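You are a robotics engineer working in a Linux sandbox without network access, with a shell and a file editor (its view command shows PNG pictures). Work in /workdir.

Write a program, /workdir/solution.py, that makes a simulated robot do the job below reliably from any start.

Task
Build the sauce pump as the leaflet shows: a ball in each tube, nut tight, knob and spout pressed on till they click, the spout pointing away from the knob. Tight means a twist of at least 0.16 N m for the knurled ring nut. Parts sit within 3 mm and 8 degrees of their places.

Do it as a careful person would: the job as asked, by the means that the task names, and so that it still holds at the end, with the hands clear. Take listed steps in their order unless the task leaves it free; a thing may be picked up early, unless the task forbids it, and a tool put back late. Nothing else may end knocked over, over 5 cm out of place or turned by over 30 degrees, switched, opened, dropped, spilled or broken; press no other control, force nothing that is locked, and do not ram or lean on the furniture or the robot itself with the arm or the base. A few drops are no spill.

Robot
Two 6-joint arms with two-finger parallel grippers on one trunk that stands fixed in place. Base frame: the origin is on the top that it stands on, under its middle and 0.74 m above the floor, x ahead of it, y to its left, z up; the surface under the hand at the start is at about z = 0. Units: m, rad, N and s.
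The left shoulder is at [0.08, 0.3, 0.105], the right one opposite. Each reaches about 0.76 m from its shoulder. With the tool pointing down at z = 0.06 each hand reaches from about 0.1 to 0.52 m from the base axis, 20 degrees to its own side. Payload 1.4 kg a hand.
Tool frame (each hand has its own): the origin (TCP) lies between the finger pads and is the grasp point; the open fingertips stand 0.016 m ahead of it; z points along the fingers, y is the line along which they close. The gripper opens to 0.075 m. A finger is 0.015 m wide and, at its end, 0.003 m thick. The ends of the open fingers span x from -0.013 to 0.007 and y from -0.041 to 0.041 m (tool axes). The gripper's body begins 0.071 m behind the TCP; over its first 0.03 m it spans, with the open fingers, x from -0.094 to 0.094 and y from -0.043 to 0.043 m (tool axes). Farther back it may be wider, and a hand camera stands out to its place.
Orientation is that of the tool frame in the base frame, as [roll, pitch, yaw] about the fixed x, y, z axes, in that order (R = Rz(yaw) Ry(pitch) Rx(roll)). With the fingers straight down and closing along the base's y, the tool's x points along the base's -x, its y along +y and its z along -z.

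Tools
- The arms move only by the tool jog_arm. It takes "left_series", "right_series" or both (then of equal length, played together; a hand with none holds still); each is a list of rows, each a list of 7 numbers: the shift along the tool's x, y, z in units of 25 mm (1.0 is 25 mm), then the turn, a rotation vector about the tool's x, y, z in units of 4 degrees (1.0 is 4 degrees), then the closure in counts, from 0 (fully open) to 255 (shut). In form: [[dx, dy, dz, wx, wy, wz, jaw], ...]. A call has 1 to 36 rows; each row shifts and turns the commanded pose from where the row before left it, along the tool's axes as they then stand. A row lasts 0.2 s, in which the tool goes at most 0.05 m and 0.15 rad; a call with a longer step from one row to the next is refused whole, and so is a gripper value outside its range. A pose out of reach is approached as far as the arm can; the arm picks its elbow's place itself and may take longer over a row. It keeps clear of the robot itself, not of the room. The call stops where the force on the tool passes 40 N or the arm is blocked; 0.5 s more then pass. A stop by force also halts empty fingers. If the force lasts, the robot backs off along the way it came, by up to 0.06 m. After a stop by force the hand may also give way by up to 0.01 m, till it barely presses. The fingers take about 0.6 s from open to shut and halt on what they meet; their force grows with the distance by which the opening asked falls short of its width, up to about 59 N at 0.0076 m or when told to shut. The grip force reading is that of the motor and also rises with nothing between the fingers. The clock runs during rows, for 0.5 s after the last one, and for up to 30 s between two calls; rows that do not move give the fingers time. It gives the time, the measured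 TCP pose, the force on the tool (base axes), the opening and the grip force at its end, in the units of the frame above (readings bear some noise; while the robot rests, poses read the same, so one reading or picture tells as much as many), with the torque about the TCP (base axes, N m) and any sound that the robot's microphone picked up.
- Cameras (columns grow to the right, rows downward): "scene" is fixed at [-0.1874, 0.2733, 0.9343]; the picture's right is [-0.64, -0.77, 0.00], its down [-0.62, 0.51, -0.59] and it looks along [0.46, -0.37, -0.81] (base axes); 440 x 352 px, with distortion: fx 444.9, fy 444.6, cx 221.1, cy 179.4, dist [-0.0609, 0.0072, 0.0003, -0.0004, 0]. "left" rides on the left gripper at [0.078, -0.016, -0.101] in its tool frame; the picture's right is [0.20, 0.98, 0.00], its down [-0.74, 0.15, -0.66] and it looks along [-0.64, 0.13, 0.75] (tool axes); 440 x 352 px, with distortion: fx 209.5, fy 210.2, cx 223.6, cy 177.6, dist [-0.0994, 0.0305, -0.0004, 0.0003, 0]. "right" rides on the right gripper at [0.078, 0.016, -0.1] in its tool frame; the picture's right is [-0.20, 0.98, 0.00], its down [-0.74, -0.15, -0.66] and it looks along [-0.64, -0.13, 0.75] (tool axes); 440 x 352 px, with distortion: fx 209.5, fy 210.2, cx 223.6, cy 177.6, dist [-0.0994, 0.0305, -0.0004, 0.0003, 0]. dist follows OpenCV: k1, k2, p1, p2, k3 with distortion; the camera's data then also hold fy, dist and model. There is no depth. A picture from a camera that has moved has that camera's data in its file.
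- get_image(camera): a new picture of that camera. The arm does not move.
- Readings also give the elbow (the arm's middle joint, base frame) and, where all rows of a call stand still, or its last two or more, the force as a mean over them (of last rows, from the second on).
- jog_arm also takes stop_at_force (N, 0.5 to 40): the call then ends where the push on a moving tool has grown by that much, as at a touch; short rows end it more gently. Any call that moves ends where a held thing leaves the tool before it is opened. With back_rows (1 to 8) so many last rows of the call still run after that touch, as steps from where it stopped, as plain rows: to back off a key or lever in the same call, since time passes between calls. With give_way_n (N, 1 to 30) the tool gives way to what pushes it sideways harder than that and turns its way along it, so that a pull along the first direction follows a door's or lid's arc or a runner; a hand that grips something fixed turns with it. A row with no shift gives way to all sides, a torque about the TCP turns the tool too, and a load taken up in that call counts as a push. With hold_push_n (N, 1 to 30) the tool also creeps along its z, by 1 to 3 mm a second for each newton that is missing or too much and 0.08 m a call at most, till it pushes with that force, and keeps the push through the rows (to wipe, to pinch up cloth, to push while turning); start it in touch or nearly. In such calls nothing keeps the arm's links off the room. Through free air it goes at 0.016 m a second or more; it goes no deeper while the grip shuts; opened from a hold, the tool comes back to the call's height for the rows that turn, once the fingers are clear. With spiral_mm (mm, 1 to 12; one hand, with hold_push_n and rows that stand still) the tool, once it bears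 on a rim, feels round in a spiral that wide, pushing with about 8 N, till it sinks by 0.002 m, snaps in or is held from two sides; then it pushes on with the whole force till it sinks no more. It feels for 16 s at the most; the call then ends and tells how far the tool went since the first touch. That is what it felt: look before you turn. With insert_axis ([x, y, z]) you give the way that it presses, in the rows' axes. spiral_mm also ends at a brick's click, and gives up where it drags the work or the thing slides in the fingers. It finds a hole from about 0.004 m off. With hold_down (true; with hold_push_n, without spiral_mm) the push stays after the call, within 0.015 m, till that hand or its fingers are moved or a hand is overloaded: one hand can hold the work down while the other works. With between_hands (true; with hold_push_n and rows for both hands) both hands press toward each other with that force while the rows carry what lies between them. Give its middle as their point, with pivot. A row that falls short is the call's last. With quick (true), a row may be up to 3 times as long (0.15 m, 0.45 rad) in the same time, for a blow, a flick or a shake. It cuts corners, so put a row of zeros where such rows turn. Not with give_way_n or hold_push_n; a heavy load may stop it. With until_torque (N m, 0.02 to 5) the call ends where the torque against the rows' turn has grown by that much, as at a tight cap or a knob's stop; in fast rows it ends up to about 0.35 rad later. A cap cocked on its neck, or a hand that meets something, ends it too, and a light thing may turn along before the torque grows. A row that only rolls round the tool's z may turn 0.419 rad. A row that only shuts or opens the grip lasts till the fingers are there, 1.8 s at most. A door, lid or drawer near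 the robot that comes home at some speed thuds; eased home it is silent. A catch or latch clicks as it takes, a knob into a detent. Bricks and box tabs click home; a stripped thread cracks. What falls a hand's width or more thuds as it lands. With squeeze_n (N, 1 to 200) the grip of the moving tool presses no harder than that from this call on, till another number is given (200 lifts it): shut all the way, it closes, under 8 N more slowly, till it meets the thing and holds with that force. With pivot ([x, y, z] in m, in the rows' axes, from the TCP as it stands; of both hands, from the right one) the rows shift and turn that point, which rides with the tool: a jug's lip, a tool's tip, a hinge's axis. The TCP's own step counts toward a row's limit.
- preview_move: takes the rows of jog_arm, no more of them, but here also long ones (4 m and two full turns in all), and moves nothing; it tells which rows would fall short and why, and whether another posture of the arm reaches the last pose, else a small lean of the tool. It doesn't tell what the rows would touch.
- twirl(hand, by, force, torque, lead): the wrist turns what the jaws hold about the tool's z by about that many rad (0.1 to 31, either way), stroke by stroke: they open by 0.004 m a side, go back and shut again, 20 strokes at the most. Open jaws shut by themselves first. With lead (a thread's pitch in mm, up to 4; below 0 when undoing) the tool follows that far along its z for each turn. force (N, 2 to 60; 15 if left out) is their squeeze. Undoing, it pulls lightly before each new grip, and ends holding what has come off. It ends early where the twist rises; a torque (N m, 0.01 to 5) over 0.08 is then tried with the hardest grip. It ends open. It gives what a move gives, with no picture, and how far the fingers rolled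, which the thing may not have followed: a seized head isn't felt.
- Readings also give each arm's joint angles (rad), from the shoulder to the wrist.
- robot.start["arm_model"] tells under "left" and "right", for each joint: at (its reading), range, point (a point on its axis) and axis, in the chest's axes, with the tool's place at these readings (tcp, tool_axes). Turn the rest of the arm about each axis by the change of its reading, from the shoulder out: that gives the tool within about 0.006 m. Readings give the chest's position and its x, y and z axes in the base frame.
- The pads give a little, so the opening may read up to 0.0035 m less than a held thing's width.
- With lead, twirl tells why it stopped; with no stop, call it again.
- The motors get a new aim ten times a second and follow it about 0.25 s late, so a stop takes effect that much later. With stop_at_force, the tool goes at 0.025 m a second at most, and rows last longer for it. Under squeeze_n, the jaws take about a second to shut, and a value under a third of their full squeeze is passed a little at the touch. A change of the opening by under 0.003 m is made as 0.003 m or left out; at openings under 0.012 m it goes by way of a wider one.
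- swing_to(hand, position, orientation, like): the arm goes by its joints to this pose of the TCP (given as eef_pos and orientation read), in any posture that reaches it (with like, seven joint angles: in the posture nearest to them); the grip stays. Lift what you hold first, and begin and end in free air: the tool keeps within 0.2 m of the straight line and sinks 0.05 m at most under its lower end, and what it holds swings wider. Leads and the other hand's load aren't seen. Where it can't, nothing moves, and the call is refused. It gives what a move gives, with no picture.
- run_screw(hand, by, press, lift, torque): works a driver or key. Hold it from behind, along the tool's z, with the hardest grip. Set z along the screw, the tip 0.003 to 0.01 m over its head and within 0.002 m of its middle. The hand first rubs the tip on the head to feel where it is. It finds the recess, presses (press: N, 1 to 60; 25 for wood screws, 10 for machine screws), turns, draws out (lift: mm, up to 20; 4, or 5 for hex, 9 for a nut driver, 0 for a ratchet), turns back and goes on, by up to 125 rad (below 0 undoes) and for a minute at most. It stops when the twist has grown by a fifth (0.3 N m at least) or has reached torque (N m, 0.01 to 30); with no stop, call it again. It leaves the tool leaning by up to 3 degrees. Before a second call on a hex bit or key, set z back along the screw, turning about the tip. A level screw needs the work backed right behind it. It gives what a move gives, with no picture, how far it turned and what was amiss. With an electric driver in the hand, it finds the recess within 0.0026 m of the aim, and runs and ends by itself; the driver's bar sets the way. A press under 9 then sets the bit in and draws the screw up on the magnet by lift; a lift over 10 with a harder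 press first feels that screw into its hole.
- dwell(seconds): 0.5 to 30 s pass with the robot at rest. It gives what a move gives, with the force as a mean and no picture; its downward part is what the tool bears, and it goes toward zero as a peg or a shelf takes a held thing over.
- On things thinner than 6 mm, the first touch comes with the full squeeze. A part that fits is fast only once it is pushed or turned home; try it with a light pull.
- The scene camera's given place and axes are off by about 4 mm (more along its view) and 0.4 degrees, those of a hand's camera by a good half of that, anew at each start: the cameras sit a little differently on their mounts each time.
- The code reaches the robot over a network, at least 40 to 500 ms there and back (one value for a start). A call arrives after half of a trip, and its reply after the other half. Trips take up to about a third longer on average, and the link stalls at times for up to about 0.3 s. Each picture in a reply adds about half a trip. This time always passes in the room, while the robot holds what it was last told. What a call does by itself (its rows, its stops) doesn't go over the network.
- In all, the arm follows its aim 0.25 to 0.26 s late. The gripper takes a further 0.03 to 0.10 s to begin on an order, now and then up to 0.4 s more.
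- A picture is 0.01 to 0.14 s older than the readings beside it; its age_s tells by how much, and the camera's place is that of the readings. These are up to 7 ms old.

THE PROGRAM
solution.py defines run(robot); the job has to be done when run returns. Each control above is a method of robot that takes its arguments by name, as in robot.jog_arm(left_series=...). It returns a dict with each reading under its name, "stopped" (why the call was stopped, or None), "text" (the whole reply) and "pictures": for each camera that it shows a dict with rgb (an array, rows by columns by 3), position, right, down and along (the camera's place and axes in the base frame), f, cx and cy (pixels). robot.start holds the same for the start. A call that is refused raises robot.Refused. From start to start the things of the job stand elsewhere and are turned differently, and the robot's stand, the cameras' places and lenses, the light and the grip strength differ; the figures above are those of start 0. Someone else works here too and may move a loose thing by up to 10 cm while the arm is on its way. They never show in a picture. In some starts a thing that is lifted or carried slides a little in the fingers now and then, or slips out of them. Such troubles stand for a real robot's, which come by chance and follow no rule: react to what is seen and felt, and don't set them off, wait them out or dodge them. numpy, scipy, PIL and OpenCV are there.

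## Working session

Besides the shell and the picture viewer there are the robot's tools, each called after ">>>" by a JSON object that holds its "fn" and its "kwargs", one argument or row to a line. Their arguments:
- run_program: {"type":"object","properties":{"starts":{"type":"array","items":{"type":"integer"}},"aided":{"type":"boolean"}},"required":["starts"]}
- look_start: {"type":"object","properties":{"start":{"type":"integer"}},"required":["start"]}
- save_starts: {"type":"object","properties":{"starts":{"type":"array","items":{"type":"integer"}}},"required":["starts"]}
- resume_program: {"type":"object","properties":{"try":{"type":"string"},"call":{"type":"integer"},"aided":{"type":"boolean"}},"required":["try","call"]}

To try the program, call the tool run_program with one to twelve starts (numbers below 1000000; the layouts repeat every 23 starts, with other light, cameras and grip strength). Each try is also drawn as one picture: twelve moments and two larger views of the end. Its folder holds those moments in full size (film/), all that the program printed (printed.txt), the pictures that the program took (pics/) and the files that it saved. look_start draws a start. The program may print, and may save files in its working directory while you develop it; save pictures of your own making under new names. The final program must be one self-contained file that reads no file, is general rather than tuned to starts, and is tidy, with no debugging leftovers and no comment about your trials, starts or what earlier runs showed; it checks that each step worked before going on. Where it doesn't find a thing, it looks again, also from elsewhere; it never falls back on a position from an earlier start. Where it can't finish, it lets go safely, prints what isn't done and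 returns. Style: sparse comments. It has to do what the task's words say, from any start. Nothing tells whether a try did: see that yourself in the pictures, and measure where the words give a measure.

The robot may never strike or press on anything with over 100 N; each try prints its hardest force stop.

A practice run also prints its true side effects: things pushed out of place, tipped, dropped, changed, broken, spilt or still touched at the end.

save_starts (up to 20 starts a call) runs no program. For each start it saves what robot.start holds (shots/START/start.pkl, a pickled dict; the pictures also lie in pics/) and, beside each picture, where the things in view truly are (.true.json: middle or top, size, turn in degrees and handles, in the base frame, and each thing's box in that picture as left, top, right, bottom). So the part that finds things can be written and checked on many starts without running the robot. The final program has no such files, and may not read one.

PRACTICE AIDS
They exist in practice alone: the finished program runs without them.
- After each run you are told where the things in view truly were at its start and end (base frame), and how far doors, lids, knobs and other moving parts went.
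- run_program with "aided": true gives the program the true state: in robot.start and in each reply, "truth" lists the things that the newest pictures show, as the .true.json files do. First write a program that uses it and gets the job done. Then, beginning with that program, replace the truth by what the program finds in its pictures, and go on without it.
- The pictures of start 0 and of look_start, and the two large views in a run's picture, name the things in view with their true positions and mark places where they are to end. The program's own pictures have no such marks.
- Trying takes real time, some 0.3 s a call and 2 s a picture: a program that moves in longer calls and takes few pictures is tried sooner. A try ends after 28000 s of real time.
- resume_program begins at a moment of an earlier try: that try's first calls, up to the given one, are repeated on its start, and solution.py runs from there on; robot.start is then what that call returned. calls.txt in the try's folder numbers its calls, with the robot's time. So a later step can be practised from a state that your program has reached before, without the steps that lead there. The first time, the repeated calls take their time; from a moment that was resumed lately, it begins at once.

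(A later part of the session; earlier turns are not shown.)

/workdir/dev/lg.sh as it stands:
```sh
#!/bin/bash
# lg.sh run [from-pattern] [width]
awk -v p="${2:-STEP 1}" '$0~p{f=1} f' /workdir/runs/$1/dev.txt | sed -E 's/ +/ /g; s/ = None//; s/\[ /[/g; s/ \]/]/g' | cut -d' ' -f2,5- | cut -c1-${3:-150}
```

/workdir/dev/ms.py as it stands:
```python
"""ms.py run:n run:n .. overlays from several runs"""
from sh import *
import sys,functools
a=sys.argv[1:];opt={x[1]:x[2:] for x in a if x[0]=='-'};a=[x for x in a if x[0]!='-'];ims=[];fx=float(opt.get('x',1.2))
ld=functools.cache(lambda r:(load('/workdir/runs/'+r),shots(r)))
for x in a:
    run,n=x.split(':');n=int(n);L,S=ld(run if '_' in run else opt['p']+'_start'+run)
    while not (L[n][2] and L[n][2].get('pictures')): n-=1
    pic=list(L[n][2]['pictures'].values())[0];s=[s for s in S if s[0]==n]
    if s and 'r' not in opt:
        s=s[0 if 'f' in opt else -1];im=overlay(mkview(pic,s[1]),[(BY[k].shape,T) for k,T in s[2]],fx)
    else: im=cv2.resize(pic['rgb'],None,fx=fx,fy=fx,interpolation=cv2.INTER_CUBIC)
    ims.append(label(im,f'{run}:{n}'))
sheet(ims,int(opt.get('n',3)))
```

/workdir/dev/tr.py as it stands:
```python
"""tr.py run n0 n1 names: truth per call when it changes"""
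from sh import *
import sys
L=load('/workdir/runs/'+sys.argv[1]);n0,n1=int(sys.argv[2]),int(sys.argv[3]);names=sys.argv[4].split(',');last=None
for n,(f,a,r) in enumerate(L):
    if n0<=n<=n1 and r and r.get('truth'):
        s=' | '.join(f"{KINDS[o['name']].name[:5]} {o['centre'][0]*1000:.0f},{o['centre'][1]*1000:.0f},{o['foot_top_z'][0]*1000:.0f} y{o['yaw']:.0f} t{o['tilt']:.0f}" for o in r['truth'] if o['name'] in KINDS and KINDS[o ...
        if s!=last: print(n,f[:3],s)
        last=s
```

>>> {"fn": "run_program", "kwargs": {
  "starts": [0,1,7,10,13,14,15,16,17,27],
  "aided": true
}}

```text
start 0: the program ran to its end; ended at 2103 s after 941 calls; force stops 0; side effects: none; picture: runs/025_start0/film.png
truly, at the start (base frame, m): sauce crock middle [0.359, -0.099, 0.055], turned -75.0 degrees; pump body middle [0.179, 0.056, 0.065], turned 158.0 degrees; valve ball middle [0.424, -0.326, 0.017], turned -98.0 degrees; valve ball middle [0.368, -0.292, 0.017], turned -168.0 degrees; pump spring middle [0.335, -0.472, 0.013], turned -74.0 degrees; plunger middle [0.364, 0.116, 0.058], turned -99.0 degrees; pump lid middle [0.408, 0.304, 0.009], turned 178.0 degrees; portion collar middle [0.225, -0.038, 0.007], turned -4.0 degrees; portion collar middle [0.24, -0.237, 0.007], turned 46.0 degrees; knurled ring nut middle [0.282, 0.207, 0.012], turned 13.0 degrees; pump knob middle [0.524, -0.23, 0.016], turned -75.0 degrees; pump spout middle [0.367, -0.384, 0.015], turned 114.0 degrees; parts board middle [0.449, -0.4, 0.014], turned -80.0 degrees; leaflet middle [0.637, -0.023, 0.133], turned -75.0 degrees
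truly, at the end (base frame, m): sauce crock middle [0.359, -0.099, 0.055], turned -75.0 degrees; pump body middle [0.358, -0.1, 0.073], turned 106.0 degrees; plunger middle [0.366, -0.13, 0.148], turned -111.0 degrees; pump lid middle [0.358, -0.102, 0.119], turned 105.0 degrees; portion collar middle [0.367, -0.13, 0.153], turned -37.0 degrees; portion collar middle [0.367, -0.13, 0.166], turned -12.0 degrees; knurled ring nut middle [0.367, -0.13, 0.134], turned -22.0 degrees; pump knob middle [0.366, -0.13, 0.209], turned -46.0 degrees; pump spout middle [0.34, -0.037, 0.158], turned 106.0 degrees; parts board middle [0.45, -0.4, 0.014], turned -81.0 degrees
cpu 383 calls 941 ['0:ball is not to be found', '0:ball is not to be found', '0:ball is not to be found', '2:ball has moved', '2:ball has moved', '2:ball has moved', '4:right arm does not reach', '4:right arm does not reach']

start 1: the program ran to its end; ended at 1547 s after 783 calls; force stops 0; side effects: none; picture: runs/025_start1/film.png
truly, at the start (base frame, m): sauce crock middle [0.19, -0.102, 0.055], turned 50.0 degrees; pump body middle [0.305, 0.081, 0.065], turned -131.0 degrees; valve ball middle [0.349, -0.37, 0.017], turned 20.0 degrees; pump spring middle [0.224, -0.308, 0.025], turned 148.0 degrees; plunger middle [0.311, -0.005, 0.058], turned -42.0 degrees; pump lid middle [0.276, 0.254, 0.009], turned -22.0 degrees; portion collar middle [0.557, -0.436, 0.007], turned 0.0 degrees; portion collar middle [0.478, -0.4, 0.007], turned -137.0 degrees; knurled ring nut middle [0.101, -0.012, 0.012], turned 134.0 degrees; pump knob middle [0.524, -0.301, 0.016], turned -75.0 degrees; pump spout middle [0.524, -0.566, 0.013], turned -133.0 degrees; parts board middle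 [0.364, -0.368, 0.014], turned -77.0 degrees
truly, at the end (base frame, m): sauce crock middle [0.19, -0.102, 0.055], turned 50.0 degrees; pump lid middle [0.189, -0.104, 0.119], turned -132.0 degrees; portion collar middle [0.209, -0.081, 0.166], turned 96.0 degrees; portion collar middle [0.209, -0.08, 0.153], turned -69.0 degrees; knurled ring nut middle [0.209, -0.08, 0.134], turned -132.0 degrees; pump knob middle [0.209, -0.08, 0.209], turned -32.0 degrees; pump spout middle [0.146, -0.153, 0.158], turned -130.0 degrees; parts board middle [0.364, -0.368, 0.014], turned -77.0 degrees
cpu 153 calls 783 ['6:lid has moved', '13:right arm does not reach']

start 7: the program ran to its end; ended at 1119 s after 589 calls; force stops 0; side effects: none; picture: runs/025_start7/film.png
truly, at the start (base frame, m): sauce crock middle [0.305, -0.122, 0.055], turned -137.0 degrees; pump body middle [0.187, 0.049, 0.065], turned -167.0 degrees; valve ball middle [0.418, -0.252, 0.007], turned -105.0 degrees; pump spring middle [0.357, -0.5, 0.035], turned 177.0 degrees; plunger middle [0.276, 0.119, 0.058], turned -106.0 degrees; pump lid middle [0.405, 0.232, 0.009], turned -70.0 degrees; portion collar middle [0.168, -0.147, 0.007], turned -99.0 degrees; portion collar middle [0.406, -0.475, 0.012], turned 43.0 degrees; knurled ring nut middle [0.135, 0.129, 0.012], turned 134.0 degrees; pump knob middle [0.46, -0.177, 0.016], turned -92.0 degrees; pump spout middle [0.231, -0.324, 0.013], turned -16.0 degrees; parts board middle [0.342, -0.378, 0.014], turned -98.0 degrees; leaflet middle [0.637, -0.023, 0.133], turned -75.0 degrees
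truly, at the end (base frame, m): sauce crock middle [0.305, -0.122, 0.055], turned -137.0 degrees; pump body middle [0.304, -0.123, 0.073], turned -139.0 degrees; plunger middle [0.327, -0.103, 0.148], turned -120.0 degrees; pump lid middle [0.306, -0.122, 0.119], turned -140.0 degrees; portion collar middle [0.327, -0.103, 0.153], turned -152.0 degrees; portion collar middle [0.407, -0.475, 0.012], turned 42.0 degrees; knurled ring nut middle [0.327, -0.102, 0.134], turned 85.0 degrees; pump knob middle [0.46, -0.177, 0.016], turned -92.0 degrees; pump spout middle [0.231, -0.324, 0.013], turned -16.0 degrees; parts board middle [0.341, -0.378, 0.014], turned -98.0 degrees
failed second collar
cpu 134 calls 589 ['3:fingers missed the ball', '10:e is no room to grip the collar', '10:and can take the collar to its place', '10:and can take the collar to its place', '10:and can take the collar to its place', '10:and can take the collar to its place', '10:and can take the collar to its place', '10:and can take the collar to its place']

start 10: the program ran to its end; ended at 1340 s after 642 calls; force stops 0; side effects: none; picture: runs/025_start10/film.png
truly, at the start (base frame, m): sauce crock middle [0.358, -0.096, 0.055], turned -60.0 degrees; pump body middle [0.175, 0.101, 0.065], turned -126.0 degrees; valve ball middle [0.369, -0.492, 0.007], turned 60.0 degrees; pump spring middle [0.179, -0.043, 0.025], turned 122.0 degrees; plunger middle [0.366, 0.131, 0.058], turned -51.0 degrees; pump lid middle [0.305, 0.263, 0.009], turned -139.0 degrees; portion collar middle [0.352, -0.366, 0.013], turned -157.0 degrees; portion collar middle [0.222, -0.254, 0.007], turned 101.0 degrees; knurled ring nut middle [0.184, -0.143, 0.012], turned 126.0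 degrees; pump knob middle [0.484, -0.195, 0.016], turned -49.0 degrees; pump spout middle [0.385, -0.404, 0.025], turned -166.0 degrees; parts board middle [0.429, -0.355, 0.014], turned -75.0 degrees; leaflet middle [0.637, -0.023, 0.133], turned -75.0 degrees
truly, at the end (base frame, m): sauce crock middle [0.358, -0.097, 0.055], turned -61.0 degrees; pump body middle [0.357, -0.095, 0.073], turned 121.0 degrees; plunger middle [0.373, -0.122, 0.148], turned -83.0 degrees; pump lid middle [0.358, -0.097, 0.119], turned 119.0 degrees; portion collar middle [0.373, -0.122, 0.166], turned -74.0 degrees; portion collar middle [0.373, -0.122, 0.153], turned -163.0 degrees; knurled ring nut middle [0.373, -0.122, 0.134], turned 158.0 degrees; pump knob middle [0.373, -0.122, 0.209], turned -39.0 degrees; pump spout middle [0.324, -0.039, 0.158], turned 120.0 degrees; parts board middle [0.429, -0.355, 0.014], turned -75.0 degrees
cpu 133 calls 642 ['2:right hand meets something']

start 13: the program ran to its end; ended at 775 s after 349 calls; force stops 0; side effects: pump spring is still touched; picture: runs/025_start13/film.png
truly, at the start (base frame, m): sauce crock middle [0.259, -0.068, 0.055], turned 48.0 degrees; pump body middle [0.246, 0.116, 0.065], turned -135.0 degrees; valve ball middle [0.246, -0.431, 0.007], turned 173.0 degrees; valve ball middle [0.481, -0.466, 0.017], turned 49.0 degrees; pump spring middle [0.165, -0.326, 0.025], turned 124.0 degrees; plunger middle [0.335, 0.052, 0.058], turned -67.0 degrees; pump lid middle [0.321, 0.278, 0.009], turned 111.0 degrees; portion collar middle [0.278, -0.392, 0.013], turned -119.0 degrees; portion collar middle [0.332, -0.513, 0.007], turned -47.0 degrees; knurled ring nut middle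 [0.12, 0.073, 0.012], turned 26.0 degrees; pump knob middle [0.254, -0.263, 0.016], turned -108.0 degrees; pump spout middle [0.381, -0.2, 0.013], turned -41.0 degrees; parts board middle [0.392, -0.4, 0.014], turned -46.0 degrees; leaflet middle [0.637, -0.023, 0.133], turned -75.0 degrees
truly, at the end (base frame, m): sauce crock middle [0.232, -0.013, 0.055], turned 51.0 degrees; pump body middle [0.233, -0.013, 0.073], turned -128.0 degrees; pump spring middle [0.248, 0.015, 0.164], turned 139.0 degrees; plunger middle [0.335, 0.052, 0.058], turned -67.0 degrees; pump lid middle [0.321, 0.278, 0.009], turned 111.0 degrees; portion collar middle [0.278, -0.393, 0.012], turned -121.0 degrees; portion collar middle [0.332, -0.513, 0.007], turned -47.0 degrees; knurled ring nut middle [0.12, 0.073, 0.012], turned 26.0 degrees; pump knob middle [0.254, -0.263, 0.016], turned -108.0 degrees; pump spout middle [0.381, -0.2, 0.013], turned -41.0 degrees; leaflet middle [0.637, -0.023, 0.133], turned -75.0 degrees
failed spring
cpu 126 calls 349 ['4:right arm does not reach', '4:right arm does not reach', '4:spring has moved', '4:right hand meets something', '4:right hand meets something', '4:knob has moved', '4:spout has moved', '4:right arm does not reach']

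start 14: the program ran to its end; ended at 1268 s after 651 calls; force stops 0; side effects: none; picture: runs/025_start14/film.png
truly, at the start (base frame, m): sauce crock middle [0.3, -0.13, 0.055], turned 136.0 degrees; pump body middle [0.121, 0.064, 0.065], turned -148.0 degrees; valve ball middle [0.309, -0.252, 0.007], turned -75.0 degrees; valve ball middle [0.413, -0.488, 0.017], turned 72.0 degrees; pump spring middle [0.607, -0.316, 0.025], turned 67.0 degrees; plunger middle [0.305, 0.064, 0.058], turned -39.0 degrees; pump lid middle [0.397, 0.304, 0.009], turned -32.0 degrees; portion collar middle [0.372, -0.529, 0.007], turned 117.0 degrees; portion collar middle [0.173, -0.171, 0.007], turned -41.0 degrees; knurled ring nut middle [0.163, -0.028, 0.012], turned 32.0 degrees; pump knob middle [0.524, -0.23, 0.016], turned -75.0 degrees; pump spout middle [0.322, -0.39, 0.013], turned -9.0 degrees; parts board middle [0.429, -0.355, 0.014], turned -75.0 degrees; leaflet middle [0.637, -0.023, 0.133], turned -75.0 degrees
truly, at the end (base frame, m): sauce crock middle [0.3, -0.13, 0.055], turned 136.0 degrees; plunger middle [0.322, -0.152, 0.148], turned -74.0 degrees; pump lid middle [0.301, -0.131, 0.119], turned 135.0 degrees; portion collar middle [0.322, -0.152, 0.166], turned 178.0 degrees; portion collar middle [0.322, -0.152, 0.153], turned -145.0 degrees; knurled ring nut middle [0.322, -0.152, 0.134], turned 7.0 degrees; pump knob middle [0.322, -0.152, 0.209], turned -50.0 degrees; pump spout middle [0.255, -0.082, 0.158], turned 134.0 degrees; parts board middle [0.429, -0.355, 0.014], turned -75.0 degrees
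cpu 165 calls 651 []

start 15: the program ran to its end; ended at 1826 s after 851 calls; force stops 0; side effects: none; picture: runs/025_start15/film.png
truly, at the start (base frame, m): sauce crock middle [0.177, -0.086, 0.055], turned 47.0 degrees; pump body middle [0.147, 0.106, 0.065], turned -45.0 degrees; valve ball middle [0.356, -0.196, 0.007], turned 119.0 degrees; valve ball middle [0.526, -0.507, 0.007], turned -104.0 degrees; pump spring middle [0.429, -0.273, 0.035], turned 10.0 degrees; plunger middle [0.331, 0.073, 0.058], turned -57.0 degrees; pump lid middle [0.444, 0.325, 0.009], turned 12.0 degrees; portion collar middle [0.576, -0.31, 0.007], turned 70.0 degrees; portion collar middle [0.248, -0.427, 0.007], turned 167.0 degrees; knurled ring nut middle [0.245, 0.061, 0.012], turned -109.0 degrees; pump knob middle [0.524, -0.23, 0.016], turned -75.0 degrees; pump spout middle [0.364, -0.105, 0.011], turned -52.0 degrees; parts board middle [0.471, -0.388, 0.014], turned -65.0 degrees; leaflet middle [0.637, -0.023, 0.133], turned -75.0 degrees
truly, at the end (base frame, m): sauce crock middle [0.178, -0.086, 0.055], turned 46.0 degrees; pump body middle [0.179, -0.084, 0.073], turned 45.0 degrees; pump lid middle [0.177, -0.086, 0.119], turned 46.0 degrees; portion collar middle [0.157, -0.105, 0.166], turned 155.0 degrees; portion collar middle [0.157, -0.106, 0.153], turned -61.0 degrees; knurled ring nut middle [0.157, -0.106, 0.134], turned -74.0 degrees; pump knob middle [0.157, -0.106, 0.209], turned -12.0 degrees; pump spout middle [0.224, -0.036, 0.158], turned 48.0 degrees; parts board middle [0.471, -0.388, 0.014], turned -65.0 degrees
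cpu 162 calls 851 ['3:fingers missed the ball', '10:collar is not in its place', '11:knob is not in its place', '13:spout has moved']

start 16: the program ran to its end; ended at 482 s after 219 calls; force stops 0; side effects: none; picture: runs/025_start16/film.png
truly, at the start (base frame, m): sauce crock middle [0.18, -0.136, 0.055], turned -93.0 degrees; pump body middle [0.261, 0.0, 0.065], turned -68.0 degrees; valve ball middle [0.395, -0.156, 0.007], turned -17.0 degrees; valve ball middle [0.396, -0.392, 0.017], turned -165.0 degrees; pump spring middle [0.227, -0.397, 0.025], turned 118.0 degrees; plunger middle [0.357, 0.025, 0.058], turned -86.0 degrees; pump lid middle [0.383, 0.189, 0.009], turned 32.0 degrees; portion collar middle [0.538, -0.354, 0.007], turned 106.0 degrees; knurled ring nut middle [0.21, 0.127, 0.012], turned 69.0 degrees; pump knob middle [0.314, -0.207, 0.016], turned 76.0 degrees; pump spout middle [0.478, -0.457, 0.015], turned -88.0 degrees; parts board middle [0.411, -0.464, 0.014], turned -71.0 degrees; leaflet middle [0.637, -0.093, 0.133], turned -75.0 degrees
truly, at the end (base frame, m): sauce crock middle [0.18, -0.136, 0.055], turned -93.0 degrees; pump body middle [0.181, -0.135, 0.073], turned -93.0 degrees; pump spring middle [0.194, -0.075, 0.134], turned -132.0 degrees; pump lid middle [0.383, 0.189, 0.009], turned 32.0 degrees; portion collar middle [0.365, -0.608, 0.012], turned -59.0 degrees; portion collar middle [0.538, -0.354, 0.007], turned 106.0 degrees; knurled ring nut middle [0.21, 0.127, 0.012], turned 69.0 degrees; pump knob middle [0.314, -0.207, 0.016], turned 76.0 degrees; pump spout middle [0.478, -0.457, 0.015], turned -88.0 degrees; parts board middle [0.412, -0.464, 0.014], turned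 -71.0 degrees
failed spring
cpu 129 calls 219 ['4:spring is not in its tube', '4:and can take the spring to its place', '4:and can take the spring to its place', '4:and can take the spring to its place', '4:and can take the spring to its place', '4:and can take the spring to its place', '4:and can take the spring to its place', '4:and can take the spring to its place']

start 17: the program ran to its end; ended at 1472 s after 774 calls; force stops 0; side effects: none; picture: runs/025_start17/film.png
truly, at the start (base frame, m): sauce crock middle [0.296, -0.088, 0.055], turned 58.0 degrees; pump body middle [0.181, 0.007, 0.065], turned 16.0 degrees; valve ball middle [0.31, -0.455, 0.007], turned 111.0 degrees; valve ball middle [0.455, -0.508, 0.007], turned 137.0 degrees; pump spring middle [0.412, -0.116, 0.025], turned -132.0 degrees; plunger middle [0.337, 0.086, 0.058], turned -91.0 degrees; pump lid middle [0.365, 0.277, 0.009], turned 127.0 degrees; portion collar middle [0.319, -0.358, 0.017], turned -153.0 degrees; portion collar middle [0.367, -0.244, 0.017], turned 77.0 degrees; knurled ring nut middle [0.097, 0.12, 0.012], turned 145.0 degrees; pump knob middle [0.534, -0.249, 0.016], turned -57.0 degrees; pump spout middle [0.38, -0.213, 0.011], turned -162.0 degrees; parts board middle [0.403, -0.364, 0.014], turned -58.0 degrees; leaflet middle [0.637, -0.023, 0.133], turned -75.0 degrees
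truly, at the end (base frame, m): sauce crock middle [0.296, -0.088, 0.055], turned 57.0 degrees; pump lid middle [0.296, -0.09, 0.119], turned 56.0 degrees; portion collar middle [0.279, -0.113, 0.166], turned -90.0 degrees; portion collar middle [0.279, -0.113, 0.153], turned 133.0 degrees; knurled ring nut middle [0.279, -0.114, 0.134], turned 84.0 degrees; pump knob middle [0.279, -0.114, 0.209], turned -30.0 degrees; pump spout middle [0.333, -0.033, 0.158], turned 58.0 degrees; parts board middle [0.403, -0.364, 0.014], turned -58.0 degrees
cpu 169 calls 774 ['6:right arm stopped in row 3 (right hand):', '10:collar is not in its place', '11:knob is not in its place', '11:knob is not in its place']

start 27: the program ran to its end; ended at 1508 s after 757 calls; force stops 0; side effects: none; picture: runs/025_start27/film.png
truly, at the start (base frame, m): sauce crock middle [0.338, -0.092, 0.055], turned -93.0 degrees; pump body middle [0.242, 0.153, 0.065], turned 47.0 degrees; pump spring middle [0.234, -0.198, 0.025], turned 24.0 degrees; plunger middle [0.372, 0.101, 0.058], turned -39.0 degrees; pump lid middle [0.367, 0.275, 0.009], turned 66.0 degrees; portion collar middle [0.212, -0.317, 0.007], turned -89.0 degrees; portion collar middle [0.333, -0.257, 0.007], turned -65.0 degrees; knurled ring nut middle [0.285, 0.037, 0.012], turned 42.0 degrees; pump knob middle [0.494, -0.201, 0.016], turned -84.0 degrees; pump spout middle [0.486, -0.353, 0.015], turned -172.0 degrees; parts board middle [0.435, -0.395, 0.014], turned -84.0 degrees; leaflet middle [0.639, -0.025, 0.133], turned -74.0 degrees
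truly, at the end (base frame, m): sauce crock middle [0.338, -0.092, 0.055], turned -93.0 degrees; plunger middle [0.335, -0.121, 0.148], turned -56.0 degrees; pump lid middle [0.338, -0.093, 0.119], turned 86.0 degrees; portion collar middle [0.336, -0.121, 0.166], turned 7.0 degrees; portion collar middle [0.336, -0.121, 0.153], turned -36.0 degrees; knurled ring nut middle [0.336, -0.122, 0.134], turned 29.0 degrees; pump knob middle [0.335, -0.121, 0.209], turned -81.0 degrees; pump spout middle [0.341, -0.025, 0.158], turned 87.0 degrees; parts board middle [0.435, -0.395, 0.014], turned -84.0 degrees
cpu 134 calls 757 ['11:knob is not in its place', '11:knob is not in its place', '11:knob is not in its place']
```

```bash
cd /workdir; for s in 15 17 27; do echo == $s; grep -B7 -m2 "is not in its place" runs/025_start$s/dev.txt | grep -vE "look_over|set_jaw|> rel|sink|height" | sed -E 's/ +/ /g' | cut -d' ' -f2,5- | cut -c1-170; done
```

```text
== 15
617 look right collar = None leaf+96 croc+36 lid+52 body+43 nut+53 coll+39 spou+34 P46
619 look right collar = True leaf+95 boar+60 croc+36 lid+77 body+47 plun+33 nut+55 coll+35 spou+34 coll+56/5.0mm P61
621 look right collar = None leaf+90 boar+69 croc+39 lid+59 body+44 plun+31 nut+52 coll+51 spou+37 P50
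621 REFIT collar 0.17>0.74 [-1.7 3.8 -1.4 1.2 -3.2 0. ]
621 TROUBLE the collar is not in its place
--
697 look right knob = True leaf+96 lid+50 body+53 nut+56 coll+39 coll+39 spou+36 knob+62/5.2mm P52
700 look left knob = True leaf+91 boar+69 lid+43 nut+44 coll-12 coll-12 spou+33 knob+42/5.2mm P35
700 REFIT knob 0.42>0.72 [-0.2 0.4 2. -3.9 -0.7 0. ]
700 TROUBLE the knob is not in its place
== 17
545 look right collar = True leaf+96 boar+71 croc+53 knob+60 lid+54 body+48 plun+49 nut+60 coll+54 spou+36 coll+37/3.9mm P53
545 REFIT collar 0.37>0.48 [-0.3 0.5 -0.2 -1.4 -0.3 -0. ]
547 look right collar = True leaf+96 croc+71 lid+74 body+46 plun+49 nut+60 coll+53 coll+56/4.4mm P65
547 REFIT collar 0.56>0.69 [-0.2 0.1 0.3 -1.4 -1.5 0. ]
547 TROUBLE the collar is not in its place
--
594 look right knob = True leaf+94 boar+71 croc+45 lid+55 body+30 nut+62 coll+42 coll+42 spou+41 knob+51/4.6mm P54
594 REFIT knob 0.51>0.65 [-1.6 -0.8 1.4 -0.6 0.1 0. ]
596 look right knob = True leaf+96 croc+86 lid+65 nut+69 coll+47 coll+47 knob+37/4.4mm P59
596 REFIT knob 0.37>0.67 [-2.3 -1.9 5.4 0.4 0.7 -0. ]
596 TROUBLE the knob is not in its place
== 27
547 look right knob = True leaf+92 boar+69 croc+72 lid+60 body+52 plun+40 nut+64 coll+45 coll+45 spou+48 knob+64/4.6mm P59
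547 REFIT knob 0.64>0.75 [-1.8 -0.8 1.8 -0.2 0. 0. ]
549 look right knob = True leaf+96 boar+75 croc+38 lid+63 body+58 nut+67 coll+32 coll+32 spou+43 knob+49/2.3mm P56
549 REFIT knob 0.49>0.60 [-2.6 -0.4 3.2 -0.9 0.1 -0. ]
549 TROUBLE the knob is not in its place
--
585 look right knob = True leaf+90 croc+52 lid+60 body+44 nut+63 coll+56 coll+56 knob+63/3.9mm P59
585 REFIT knob 0.63>0.76 [-1.4 -1.4 1.5 -0.3 0. 0. ]
587 look right knob = True leaf+95 boar+77 croc+40 lid+66 body+62 nut+71 coll+43 coll+43 spou+44 knob+43/1.8mm P59
587 REFIT knob 0.43>0.57 [-3.2 -1.1 4.5 -1.2 -0.1 0. ]
587 TROUBLE the knob is not in its place
```

```bash
cd /workdir; dev/lg.sh 025_start16 "STEP 4" 160 | head -48; dev/py tr.py 025_start16 165 215 spring,body
```

```text
142 ==== STEP 4 spring
143 plan spring seat = (right T[-0. -3.4 45.]l165y-90 . 0.046 seat 4) T[-0. -3.4 45.]l165y-90
143 > pick right spring T[-0. -3.4 45.]l165y-90 . 0.046
145 REFIT spring 0.39>0.47 [-1.6 -1. -0. -0. 0.1 -0.]
145 look right spring = True boar+59 coll+28 spou+37 spri+39/0.8mm P0
146 reach T[221.5 -389.9 67.7]l165y127 0.002 miss [0.9 -1.1 0.9] bias [-0. -0. -0. 0. -0. -0.]
147 look right spring = True boar+56 spou+38 spri+43/0.1mm P0
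149 reach T[224.9 -394.5 46.5]l165y127 0.001 miss [-0. 0. -0.1] bias [-2. 4. -6. -1. 1. 0.]
150 look right spring = True boar+53 spou+37 spri+40/0.1mm P0
151 set_jaw 0 25 w 25.7
153 look right spring = True boar+55 coll+48 spou+39 spri+26/0.4mm P0 held T[9. 0.1 43.5]l165y-90
153 REFIT spring 0.26>0.42 [5.9 1. -4.1 -1.3 3.9 0.8]
153 plan spring seat = (right T[-0. 1.2 42.1]l161y-89 . 0.000 seat 5) T[-0. 1.2 42.1]l161y-89
153 > lower right seat 5
155 look right spring leaf+96 croc+80 knob+55 body+48 plun+56 nut+52 P58 held T[14.9 1.1 39.4]l161y-89
157 reach T[184.1 -102.1 185.2]l161y-107 0.001 miss [0.4 -0.8 0.3] bias [-0. -3. -0. 1. -2. -3.]
158 look right spring leaf+96 croc+76 knob+55 lid+39 body+46 plun+48 nut+53 P58 held T[14.9 1.1 39.4]l161y-89
158 REFIT spring 0.17>0.40 [9. 0.2 -5.8 -0.2 10.2 0.4]
159 reach T[184.9 -99.1 184.]l151y-106 0.001 miss [0.5 -0.8 -0.1] bias [-0. -3. -0. 1. -2. -3.]
160 look right spring leaf+97 croc+80 lid+51 body+35 plun+46 nut+53 P52 held T[23.9 1.3 33.6]l151y-88
160 REFIT spring 0.21>0.45 [10.7 0.5 -10.3 -0.4 7.2 0.2]
161 reach T[188. -90. 182.2]l144y-105 0.001 miss [1.2 -0. 0.3] bias [-0. -3. -0. 1. -2. -3.]
162 look right spring leaf+96 croc+74 lid+49 body+34 plun+49 nut+54 P50 held T[34.6 1.8 23.4]l143y-88
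162 > sink right seat 5 0.018 0.003
162 height right seat 5 = 0.030
163 height right seat 5 = 0.022
165 wiggle right T[188. -90. 172.9]l144y-105 0.002 0 0 2
165 height right seat 5 = 0.018
165 sink right seat 5 0.018 0.003 = True
165 > sink right seat 5 0 0.006
165 height right seat 5 = 0.018
166 height right seat 5 = 0.006
167 height right seat 5 = 0.005
167 sink right seat 5 0 0.006 = True
167 > release right 0.034
168 set_jaw 0.034 w 33.7
169 > peer -0.031
171 look right body = True leaf+96 croc+75 knob+69 plun+67 body+59/0.3mm P64
171 peer -0.031 = .
171 > peer -0.031
173 look right body = True leaf+95 croc+76 knob+62 plun+57 body+63/0.1mm P67
173 peer -0.031 = .
173 tube_holds spring -0.031 = False
173 TROUBLE the spring is not in its tube
174 > locate spring . (. 0.130)
174 best_guess spring . spring (. 0.130) = (0.157 0.403 T[201.9 -48.5 24.9]l105y78 0.100)
174 > look_over spring T[201.9 -48.5 24.9]l105y78
176 look right spring leaf+92 croc+48 knob+69 lid+47 body+53 plun+64 P51
165 jog body 181,-135,8 y-93 t0 | sprin 188,-79,124 y-114 t21
166 jog body 181,-135,8 y-93 t0 | sprin 192,-76,113 y-113 t23
167 jog body 181,-135,8 y-93 t0 | sprin 192,-75,112 y-113 t23
168 jog body 181,-135,8 y-93 t0 | sprin 194,-74,106 y-120 t15
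169 jog body 181,-135,8 y-93 t0 | sprin 194,-75,105 y-132 t13
```

```bash
cd /workdir; dev/lg.sh 025_start13 "STEP 4" 170 | grep -vE "height|set_jaw|reach T" | head -42; dev/py ms.py -p025 16:150 16:153 16:155 16:158 16:160 16:162 -x1.3; sed -n '1,/^def search/p' src/50_view.py
```

```text
155 ==== STEP 4 spring
156 plan spring seat = (right T[0. 0.4 46.2]l158y-90 . 0.038 seat 23) T[0. 0.4 46.2]l158y-90
156 > pick right spring T[0. 0.4 46.2]l158y-90 . 0.038
158 look right spring = True boar+51 knob+55 spri+46/0.8mm P0
160 look right spring = True boar+60 knob+50 spri+52/0.6mm P0
164 look right spring = True boar+55 knob+41 spri+48/0.5mm P0
167 look right spring = True boar+57 knob+56 coll+32 spri+73/1.3mm P0 held T[-16.2 -0.2 42.6]l159y-90
167 plan spring seat = (right T[-0.1 0.2 45.6]l159y-90 . 0.000 seat 23) T[-0.1 0.2 45.6]l159y-90
167 > lower right seat 23
169 look right spring leaf+75 croc+81 lid+69 body+69 plun+61 nut+62 spou+40 P74 held T[-16.2 -0.2 42.6]l159y-90
169 REFIT spring 0.18>0.60 [5.2 0.4 1.2 -0.6 3.5 -0.2]
173 look right spring leaf+87 croc+84 body+66 plun+56 nut+61 spou+34 P73 held T[-11.1 0.2 43.9]l162y-90
175 look right spring = True leaf+86 croc+84 body+69 plun+60 nut+61 spou+40 spri+31/0.6mm P75 held T[-10.9 0. 43.3]l162y-90
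175 REFIT spring 0.31>0.46 [3.5 2. 0.2 -2.6 4. -1.5]
177 look right spring croc+83 body+68 plun+59 nut+63 spou+26 P74 held T[-7.4 2. 43.5]l166y-91
177 REFIT spring 0.18>0.50 [3.2 1.1 -0. -1.4 6.5 -1.2]
177 > sink right seat 23 0.018 0.003
180 wiggle right T[250.6 2.8 183.6]l171y124 0.002 0 0 2
183 wiggle right T[250.6 2.8 183.5]l171y124 0.003 0 0.100 3
186 wiggle right T[250.6 2.8 182.9]l171y124 0.001 0.070 0 4
189 wiggle right T[250.6 2.8 182.]l171y124 0.003 0.100 0.100 4
190 sink right seat 23 0.018 0.003 = False
190 !! lower the right arm does not reach
190 TROUBLE the right arm does not reach
193 look right spring leaf+91 boar+69 coll+65 coll+65 P0 held T[-4.3 3.1 43.5]l171y-92
193 REFIT spring 0.07>0.40 [-13.7 -0.2 -3.6 0.6 -16.2 -1.9]
193 plan spring seat = (right T[-0.8 -0.5 43.9]l156y-96 . 0.000 seat 15) T[-0.8 -0.5 43.9]l156y-96
193 > lower right seat 15
196 look right spring = True croc+75 lid+48 body+45 plun+64 nut+65 spou+33 spri+28/0.9mm P57 held T[-18.4 3. 40.8]l156y-94
196 REFIT spring 0.28>0.41 [8.7 1.7 3.3 -1.7 12.9 -1.7]
199 look right spring croc+64 lid+40 body+45 plun+66 nut+65 P53 held T[-9.7 4.7 44.1]l168y-95
199 REFIT spring 0.10>0.42 [8.3 0.9 -0.3 -1. 9.2 -0.9]
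201 look right spring croc+55 lid+37 body+46 plun+57 P50 held T[-1.3 5.5 43.8]l172y-95
201 REFIT spring 0.22>0.59 [8.8 1. -6.4 -1.7 5.5 1.5]
201 !! reach the right arm does not reach
201 TROUBLE the right arm does not reach
205 look right spring leaf+92 boar+69 coll+64 coll+64 P0 held T[7.5 6.5 37.4]l169y-93
205 plan spring seat = (right T[0.3 4.4 38.5]l169y-93 . 0.000 spare 46) T[0.3 4.4 38.5]l169y-93
205 > lower right spare 46
207 look right spring coll+75 coll+75 P0 held T[7.5 6.5 37.4]l169y-93
210 look right spring coll+76 P0 held T[7.5 6.5 37.4]l169y-93
215 look right spring coll+72 P0 held T[7.5 6.5 37.4]l169y-93
# ---------------------------------------------------------------- pictures

ROWS = 250  # the gripper fills the rest of the picture
TAN = np.array([0.23, -0.09])  # how much redder and bluer than the table the board and the crock are


def pick(image, uv):
    flat = np.asarray(uv, np.float32).reshape(-1, 2)
    padded = np.resize(flat, (-(-len(flat) // 500) * 500, 2)).reshape(-1, 500, 2)
    values = cv2.remap(image, padded, None, cv2.INTER_LINEAR)
    return values.reshape(padded.size // 2, -1)[:len(flat)].reshape(*uv.shape[:-1], -1)


def doubled(n):
    """A direction without its sign."""
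    return np.stack([n[..., 0] ** 2 - n[..., 1] ** 2, 2 * n[..., 0] * n[..., 1]], -1)


def chroma(rgb):
    tone = np.log(rgb.astype(np.float32) + 8)
    return tone - tone[..., 1:2] * np.float32([1, 0, 1])


def oddness(tone, light, sample):
    """In standard deviations, how far each pixel's colour is from those of the sample, under the light round it."""
    X = np.dstack([tone, light])[sample][::1 + sample.sum() // 4000]
    if len(X) < 60:
        return np.full(sample.shape, np.inf, np.float32)
    middle, S = np.median(X, 0), np.diag([0.06, 0.4, 0.06, 0.4]) ** 2
    for _ in range(3):
        usual = X[((X - middle) @ np.linalg.inv(S) * (X - middle)).sum(1) < 9]
        middle, S = usual.mean(0), np.cov(usual.T) * 1.2 + np.diag([0.008, 0.07, 0.008, 0.02]) ** 2
    shade, slope = np.minimum(light - middle[3], 0.3), S[3, :3] / S[3, 3]
    S, slope[1] = S[:3, :3] - np.outer(slope, S[3, :3]), 1
    off = np.float32(tone - middle[:3] - shade[..., None] * slope)
    return np.sqrt(np.einsum("ijk,ijk->ij", off @ np.float32(np.linalg.inv(S)), off) / (1 + 3 * shade ** 2))


class View:
    """A picture of a hand camera. T is the camera's pose: x right, y down, z ahead."""

    def __init__(self, picture, arm, others):
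        self.rgb = np.array(picture["rgb"][:ROWS], np.uint8)
        self.f = np.array([picture["f"], picture.get("fy", picture["f"])])
        self.c = np.array([picture["cx"], picture["cy"]])
        self.k = np.asarray(picture.get("dist", np.zeros(5)), float)
        self.arm, self.q, self.way, self.others = arm, arm.q, arm.way, others
        self.T = arm.tool() @ arm.eye()
        self.fingers, self.shares = arm.fingers(), {}
        self.matte = np.zeros(self.rgb.shape[:2], np.uint8)
        self.mask_fingers()

    def part_from_ground(self, table, board):
        """Sets the matte: how surely each pixel shows neither the table nor the board."""
        tone = chroma(cv2.GaussianBlur(self.rgb, (0, 0), 0.8))
        light, hue = np.log(cv2.medianBlur(self.rgb[..., 1].copy(), 45) + np.float32(8)), (tone - table)[..., ::2]
        whole, slab, top = masks = np.zeros((3, *self.free.shape), np.uint8)
        height = BOARD.points[:, 2]
        for mask, part in zip(masks, (height < 1, height < 0.0101, abs(height - 0.01) < 1e-4)):
            self.cover(mask, put(inv(self.T) @ board, BOARD.points[part]), 1)
        whole, slab = (cv2.dilate(mask, np.ones((5, 5))) > 0 for mask in (whole, slab))
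        top = cv2.erode(top, np.ones((5, 5))) > 0
        odd = np.where(top, np.inf, oddness(tone, light, self.free & ~whole & (size(hue) < 0.1)))
        if whole.any():
            wood = oddness(tone, light, self.free & top & (size(hue - TAN) < 0.15))
            mixed = size(hue - np.clip(hue @ TAN / (TAN @ TAN), 0, 1.3)[..., None] * TAN) / 0.025
            odd = np.min([odd, np.where(whole, wood, np.inf), np.where(slab & ~top, mixed, np.inf)], 0)
        self.matte = np.uint8(np.clip((odd - 2.5) / 3, 0, 1) * 255)

    def mask_fingers(self, rim=7):
        taken = np.ones(self.rgb.shape[:2], np.uint8)
        taken[3:-2, 4:-3] = 0
        for shape, T in self.fingers:
            self.cover(taken, put(inv(self.arm.eye()) @ T, shape.P), rim, 1.4)
        self.free = taken == 0

    def cover(self, mask, P, rim, beyond=3.0):
        """Marks the hull of the points P, given in the camera's frame."""
        uv = self.lens(P[P[:, 2] > 0.01])
        uv = uv[(abs(uv - self.c) < beyond * self.c).all(1)]
        if len(uv):
            hull = cv2.convexHull(np.round(uv).astype(np.int32))
            cv2.fillConvexPoly(mask, hull, 1)
            cv2.polylines(mask, [hull], True, 1, rim)

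    @functools.lru_cache(8)
    def slopes(self, layer):
        """Gradients and grain of a layer of the picture.

        "fine": as it is; "coarse": without thin lines; "filled": without the gaps between thin lines; or its "matte".
        """
        rgb = cv2.medianBlur(self.rgb, 5) if layer == "coarse" else self.rgb
        tone = np.dstack([self.matte / np.float32(900)] * 3) if layer == "matte" else np.log(rgb.astype(np.float32) + 25)
        if layer == "filled":
            tone = cv2.GaussianBlur(np.dstack([tone.mean(2), 4 * (tone[..., 0] - tone[..., 1])]), (0, 0), 0.8)
            disc = cv2.getStructuringElement(cv2.MORPH_ELLIPSE, (11, 11))
            tone = np.dstack([cv2.morphologyEx(tone, way, disc) for way in (cv2.MORPH_CLOSE, cv2.MORPH_OPEN)])
        tone = cv2.GaussianBlur(tone, (0, 0), 0.7 if layer in ("fine", "coarse") else 1.2)
        gx, gy = (cv2.Sobel(tone, -1, *d, scale=0.125) for d in ((1, 0), (0, 1)))
        return gx, gy, 3 * float(np.sqrt(np.percentile((gx * gx + gy * gy)[::3, ::3].sum(2), 35))) + 0.009

    def edge_field(self, layer="fine"):
        """Direction and clearness of the edge at each pixel."""
        gx, gy, grain = self.slopes(layer)
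        xx, yy, xy = (np.einsum("ijk,ijk->ij", a, b) for a, b in ((gx, gx), (gy, gy), (gx, gy)))
        return np.dstack([xx - yy, 2 * xy]) * (self.free / (xx + yy + grain ** 2))[..., None]

    def lens(self, Q):
        (k1, k2, p1, p2, _), (fx, fy), (cx, cy) = self.k.tolist(), self.f.tolist(), self.c.tolist()
        depth = np.maximum(Q[..., 2], 1e-3)
        x, y = Q[..., 0] / depth, Q[..., 1] / depth
        r2 = np.minimum(x * x + y * y, 4)
        bulge = 1 + (k1 + k2 * r2) * r2 + 2 * (p2 * x + p1 * y)
        return np.stack([(x * bulge + p2 * r2) * fx + cx, (y * bulge + p1 * r2) * fy + cy], -1)

    def rays(self, uv):
        matrix = np.array([[self.f[0], 0, self.c[0]], [0, self.f[1], self.c[1]], [0, 0, 1]])
        x = cv2.undistortPoints(np.array(uv, float)[:, None], matrix, self.k)[:, 0]
        return np.c_[x, np.ones(len(x))] @ self.T[:3, :3].T

    def project(self, P):
        return self.lens((P - self.T[:3, 3]) @ self.T[:3, :3])

    def sees(self, uv):
        h, w = self.free.shape
        return self.free[np.clip(uv[..., 1] + 0.5, 0, h - 1).astype(int), np.clip(uv[..., 0] + 0.5, 0, w - 1).astype(int)]

    def hidden(self, P, others):
        hidden = np.zeros(len(P), bool)
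        for shape, T in others:
            back = inv(T)
            hidden[~hidden] = shape.hides(put(back, self.T[:3, 3]), put(back, P[~hidden]))
        return hidden

    def visible_edges(self, shape, T, others):
        i = shape.edges(put(inv(T), self.T[:3, 3]))
        return i[~self.hidden(put(T, shape.P[i]), others + self.others)]

    def trace(self, shape, T, i):
        """For the edge points i: pixels, normals, lengths in pixels, and how a nudge moves them along the normals."""
        P = put(T, shape.P[i])
        uv = self.project(P)
        slope = (self.project(P[:, None] + np.eye(3) * 1e-5) - uv[:, None]) / 1e-5
        along = ((shape.tangent[i] @ T[:3, :3].T)[..., None] * slope).sum(1)
        n = unit(along[:, ::-1] * [-1, 1])
        g = (slope * n[:, None]).sum(2)
        return uv, n, np.minimum(size(along) * shape.length[i], 4), np.c_[g, np.cross(P - T[:3, 3], g)]

    def seek(self, uv, n, reach, layer):
        """Along each normal, the offset of the likeliest edge and how clear that is."""
        s = np.arange(-reach - 0.5, reach + 0.6, 0.5)
        spots = (uv[:, None] + s[None, :, None] * n[:, None]).astype(np.float32)
        gx, gy, grain = self.slopes(layer)
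        gx, gy = (cv2.remap(g, spots, None, cv2.INTER_CUBIC) for g in (gx, gy))
        across = ((gx * n[:, 0, None, None] + gy * n[:, 1, None, None]) ** 2).sum(2)
        along = (gx * gx + gy * gy).sum(2) - across
        e = np.sqrt(across)
        peak = (e[:, 1:-1] >= e[:, :-2]) & (e[:, 1:-1] > e[:, 2:]) & self.sees(spots[:, 1:-1])
        clear = (np.maximum(across - 3 * along, 0) / (across + grain ** 2))[:, 1:-1] * peak
        i, j = np.arange(len(uv)), (clear * e[:, 1:-1] ** 0.3 * np.exp(-(s[1:-1] / reach) ** 2)).argmax(1)
        a, b, c = e[i, j], e[i, j + 1], e[i, j + 2]
        return s[j + 1] + 0.25 * np.clip((a - c) / np.minimum(a - 2 * b + c, -1e-9), -1, 1), clear[i, j]

    def blob(self, uv, n, seen):
        """As seek does, for a small round thing that mirrors the table and so has no clear outline."""
        start = centre = (uv.min(0) + uv.max(0)) / 2
        radius = size(uv - centre).mean()
        disc = grid(*[np.linspace(-1.8, 1.8, 19)] * 2)
        for _ in range(4):
            spots = centre + disc * radius
            shown = self.sees(spots)
            matte = pick(self.matte, spots)[:, 0] / 255 * shown
            weight = matte * np.clip(1.4 - size(disc), 0, 0.5)
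            centre = centre + radius * weight @ disc / (weight.sum() + 1)
        clear = matte[size(disc) < 0.65].mean() - 0.7 * matte[size(disc) > 1.45].mean()
        clear = 0.7 * max(clear, 0) * shown[size(disc) < 1].mean() ** 3 * min(self.glint(centre, radius) / 0.25, 1)
        if clear < 0.3 and self.glint(start, radius) > 0.3:
            return np.zeros(seen.sum()), 0.2  # something is there, but in a shadow
        return n[seen] @ (centre - start), clear

    def glint(self, centre, radius):
        """How much the brightest small spot within a circle outshines what is round it."""
        patch = cv2.getRectSubPix(self.rgb[..., 1], (33, 33), tuple(np.clip(centre, 0, 2 * self.c).tolist()))
        spots = cv2.morphologyEx(cv2.GaussianBlur(np.log(patch + np.float32(12)), (0, 0), 0.6), cv2.MORPH_TOPHAT, np.ones((5, 5)))
        return spots.ravel()[size(grid(*[np.arange(-16, 17)] * 2)) < 0.9 * radius + 1].max()

    def evidence(self, shape, T, i, reach):
        """Linear equations for the nudge that fits the edge points i: slopes, offsets, weights, length in view."""
        uv, n, length, J = self.trace(shape, T, i)
        seen = self.sees(uv)
        if not seen.any():
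            return J[seen], length[seen], length[seen], 0.0
        if shape.layer == "matte":
            offset, clear = self.blob(uv, n, seen)
        else:
            offset, clear = self.seek(uv[seen], n[seen], reach, shape.layer)
        return J[seen], offset, clear * length[seen], length[seen].sum()


def search(items, edges, S):
```

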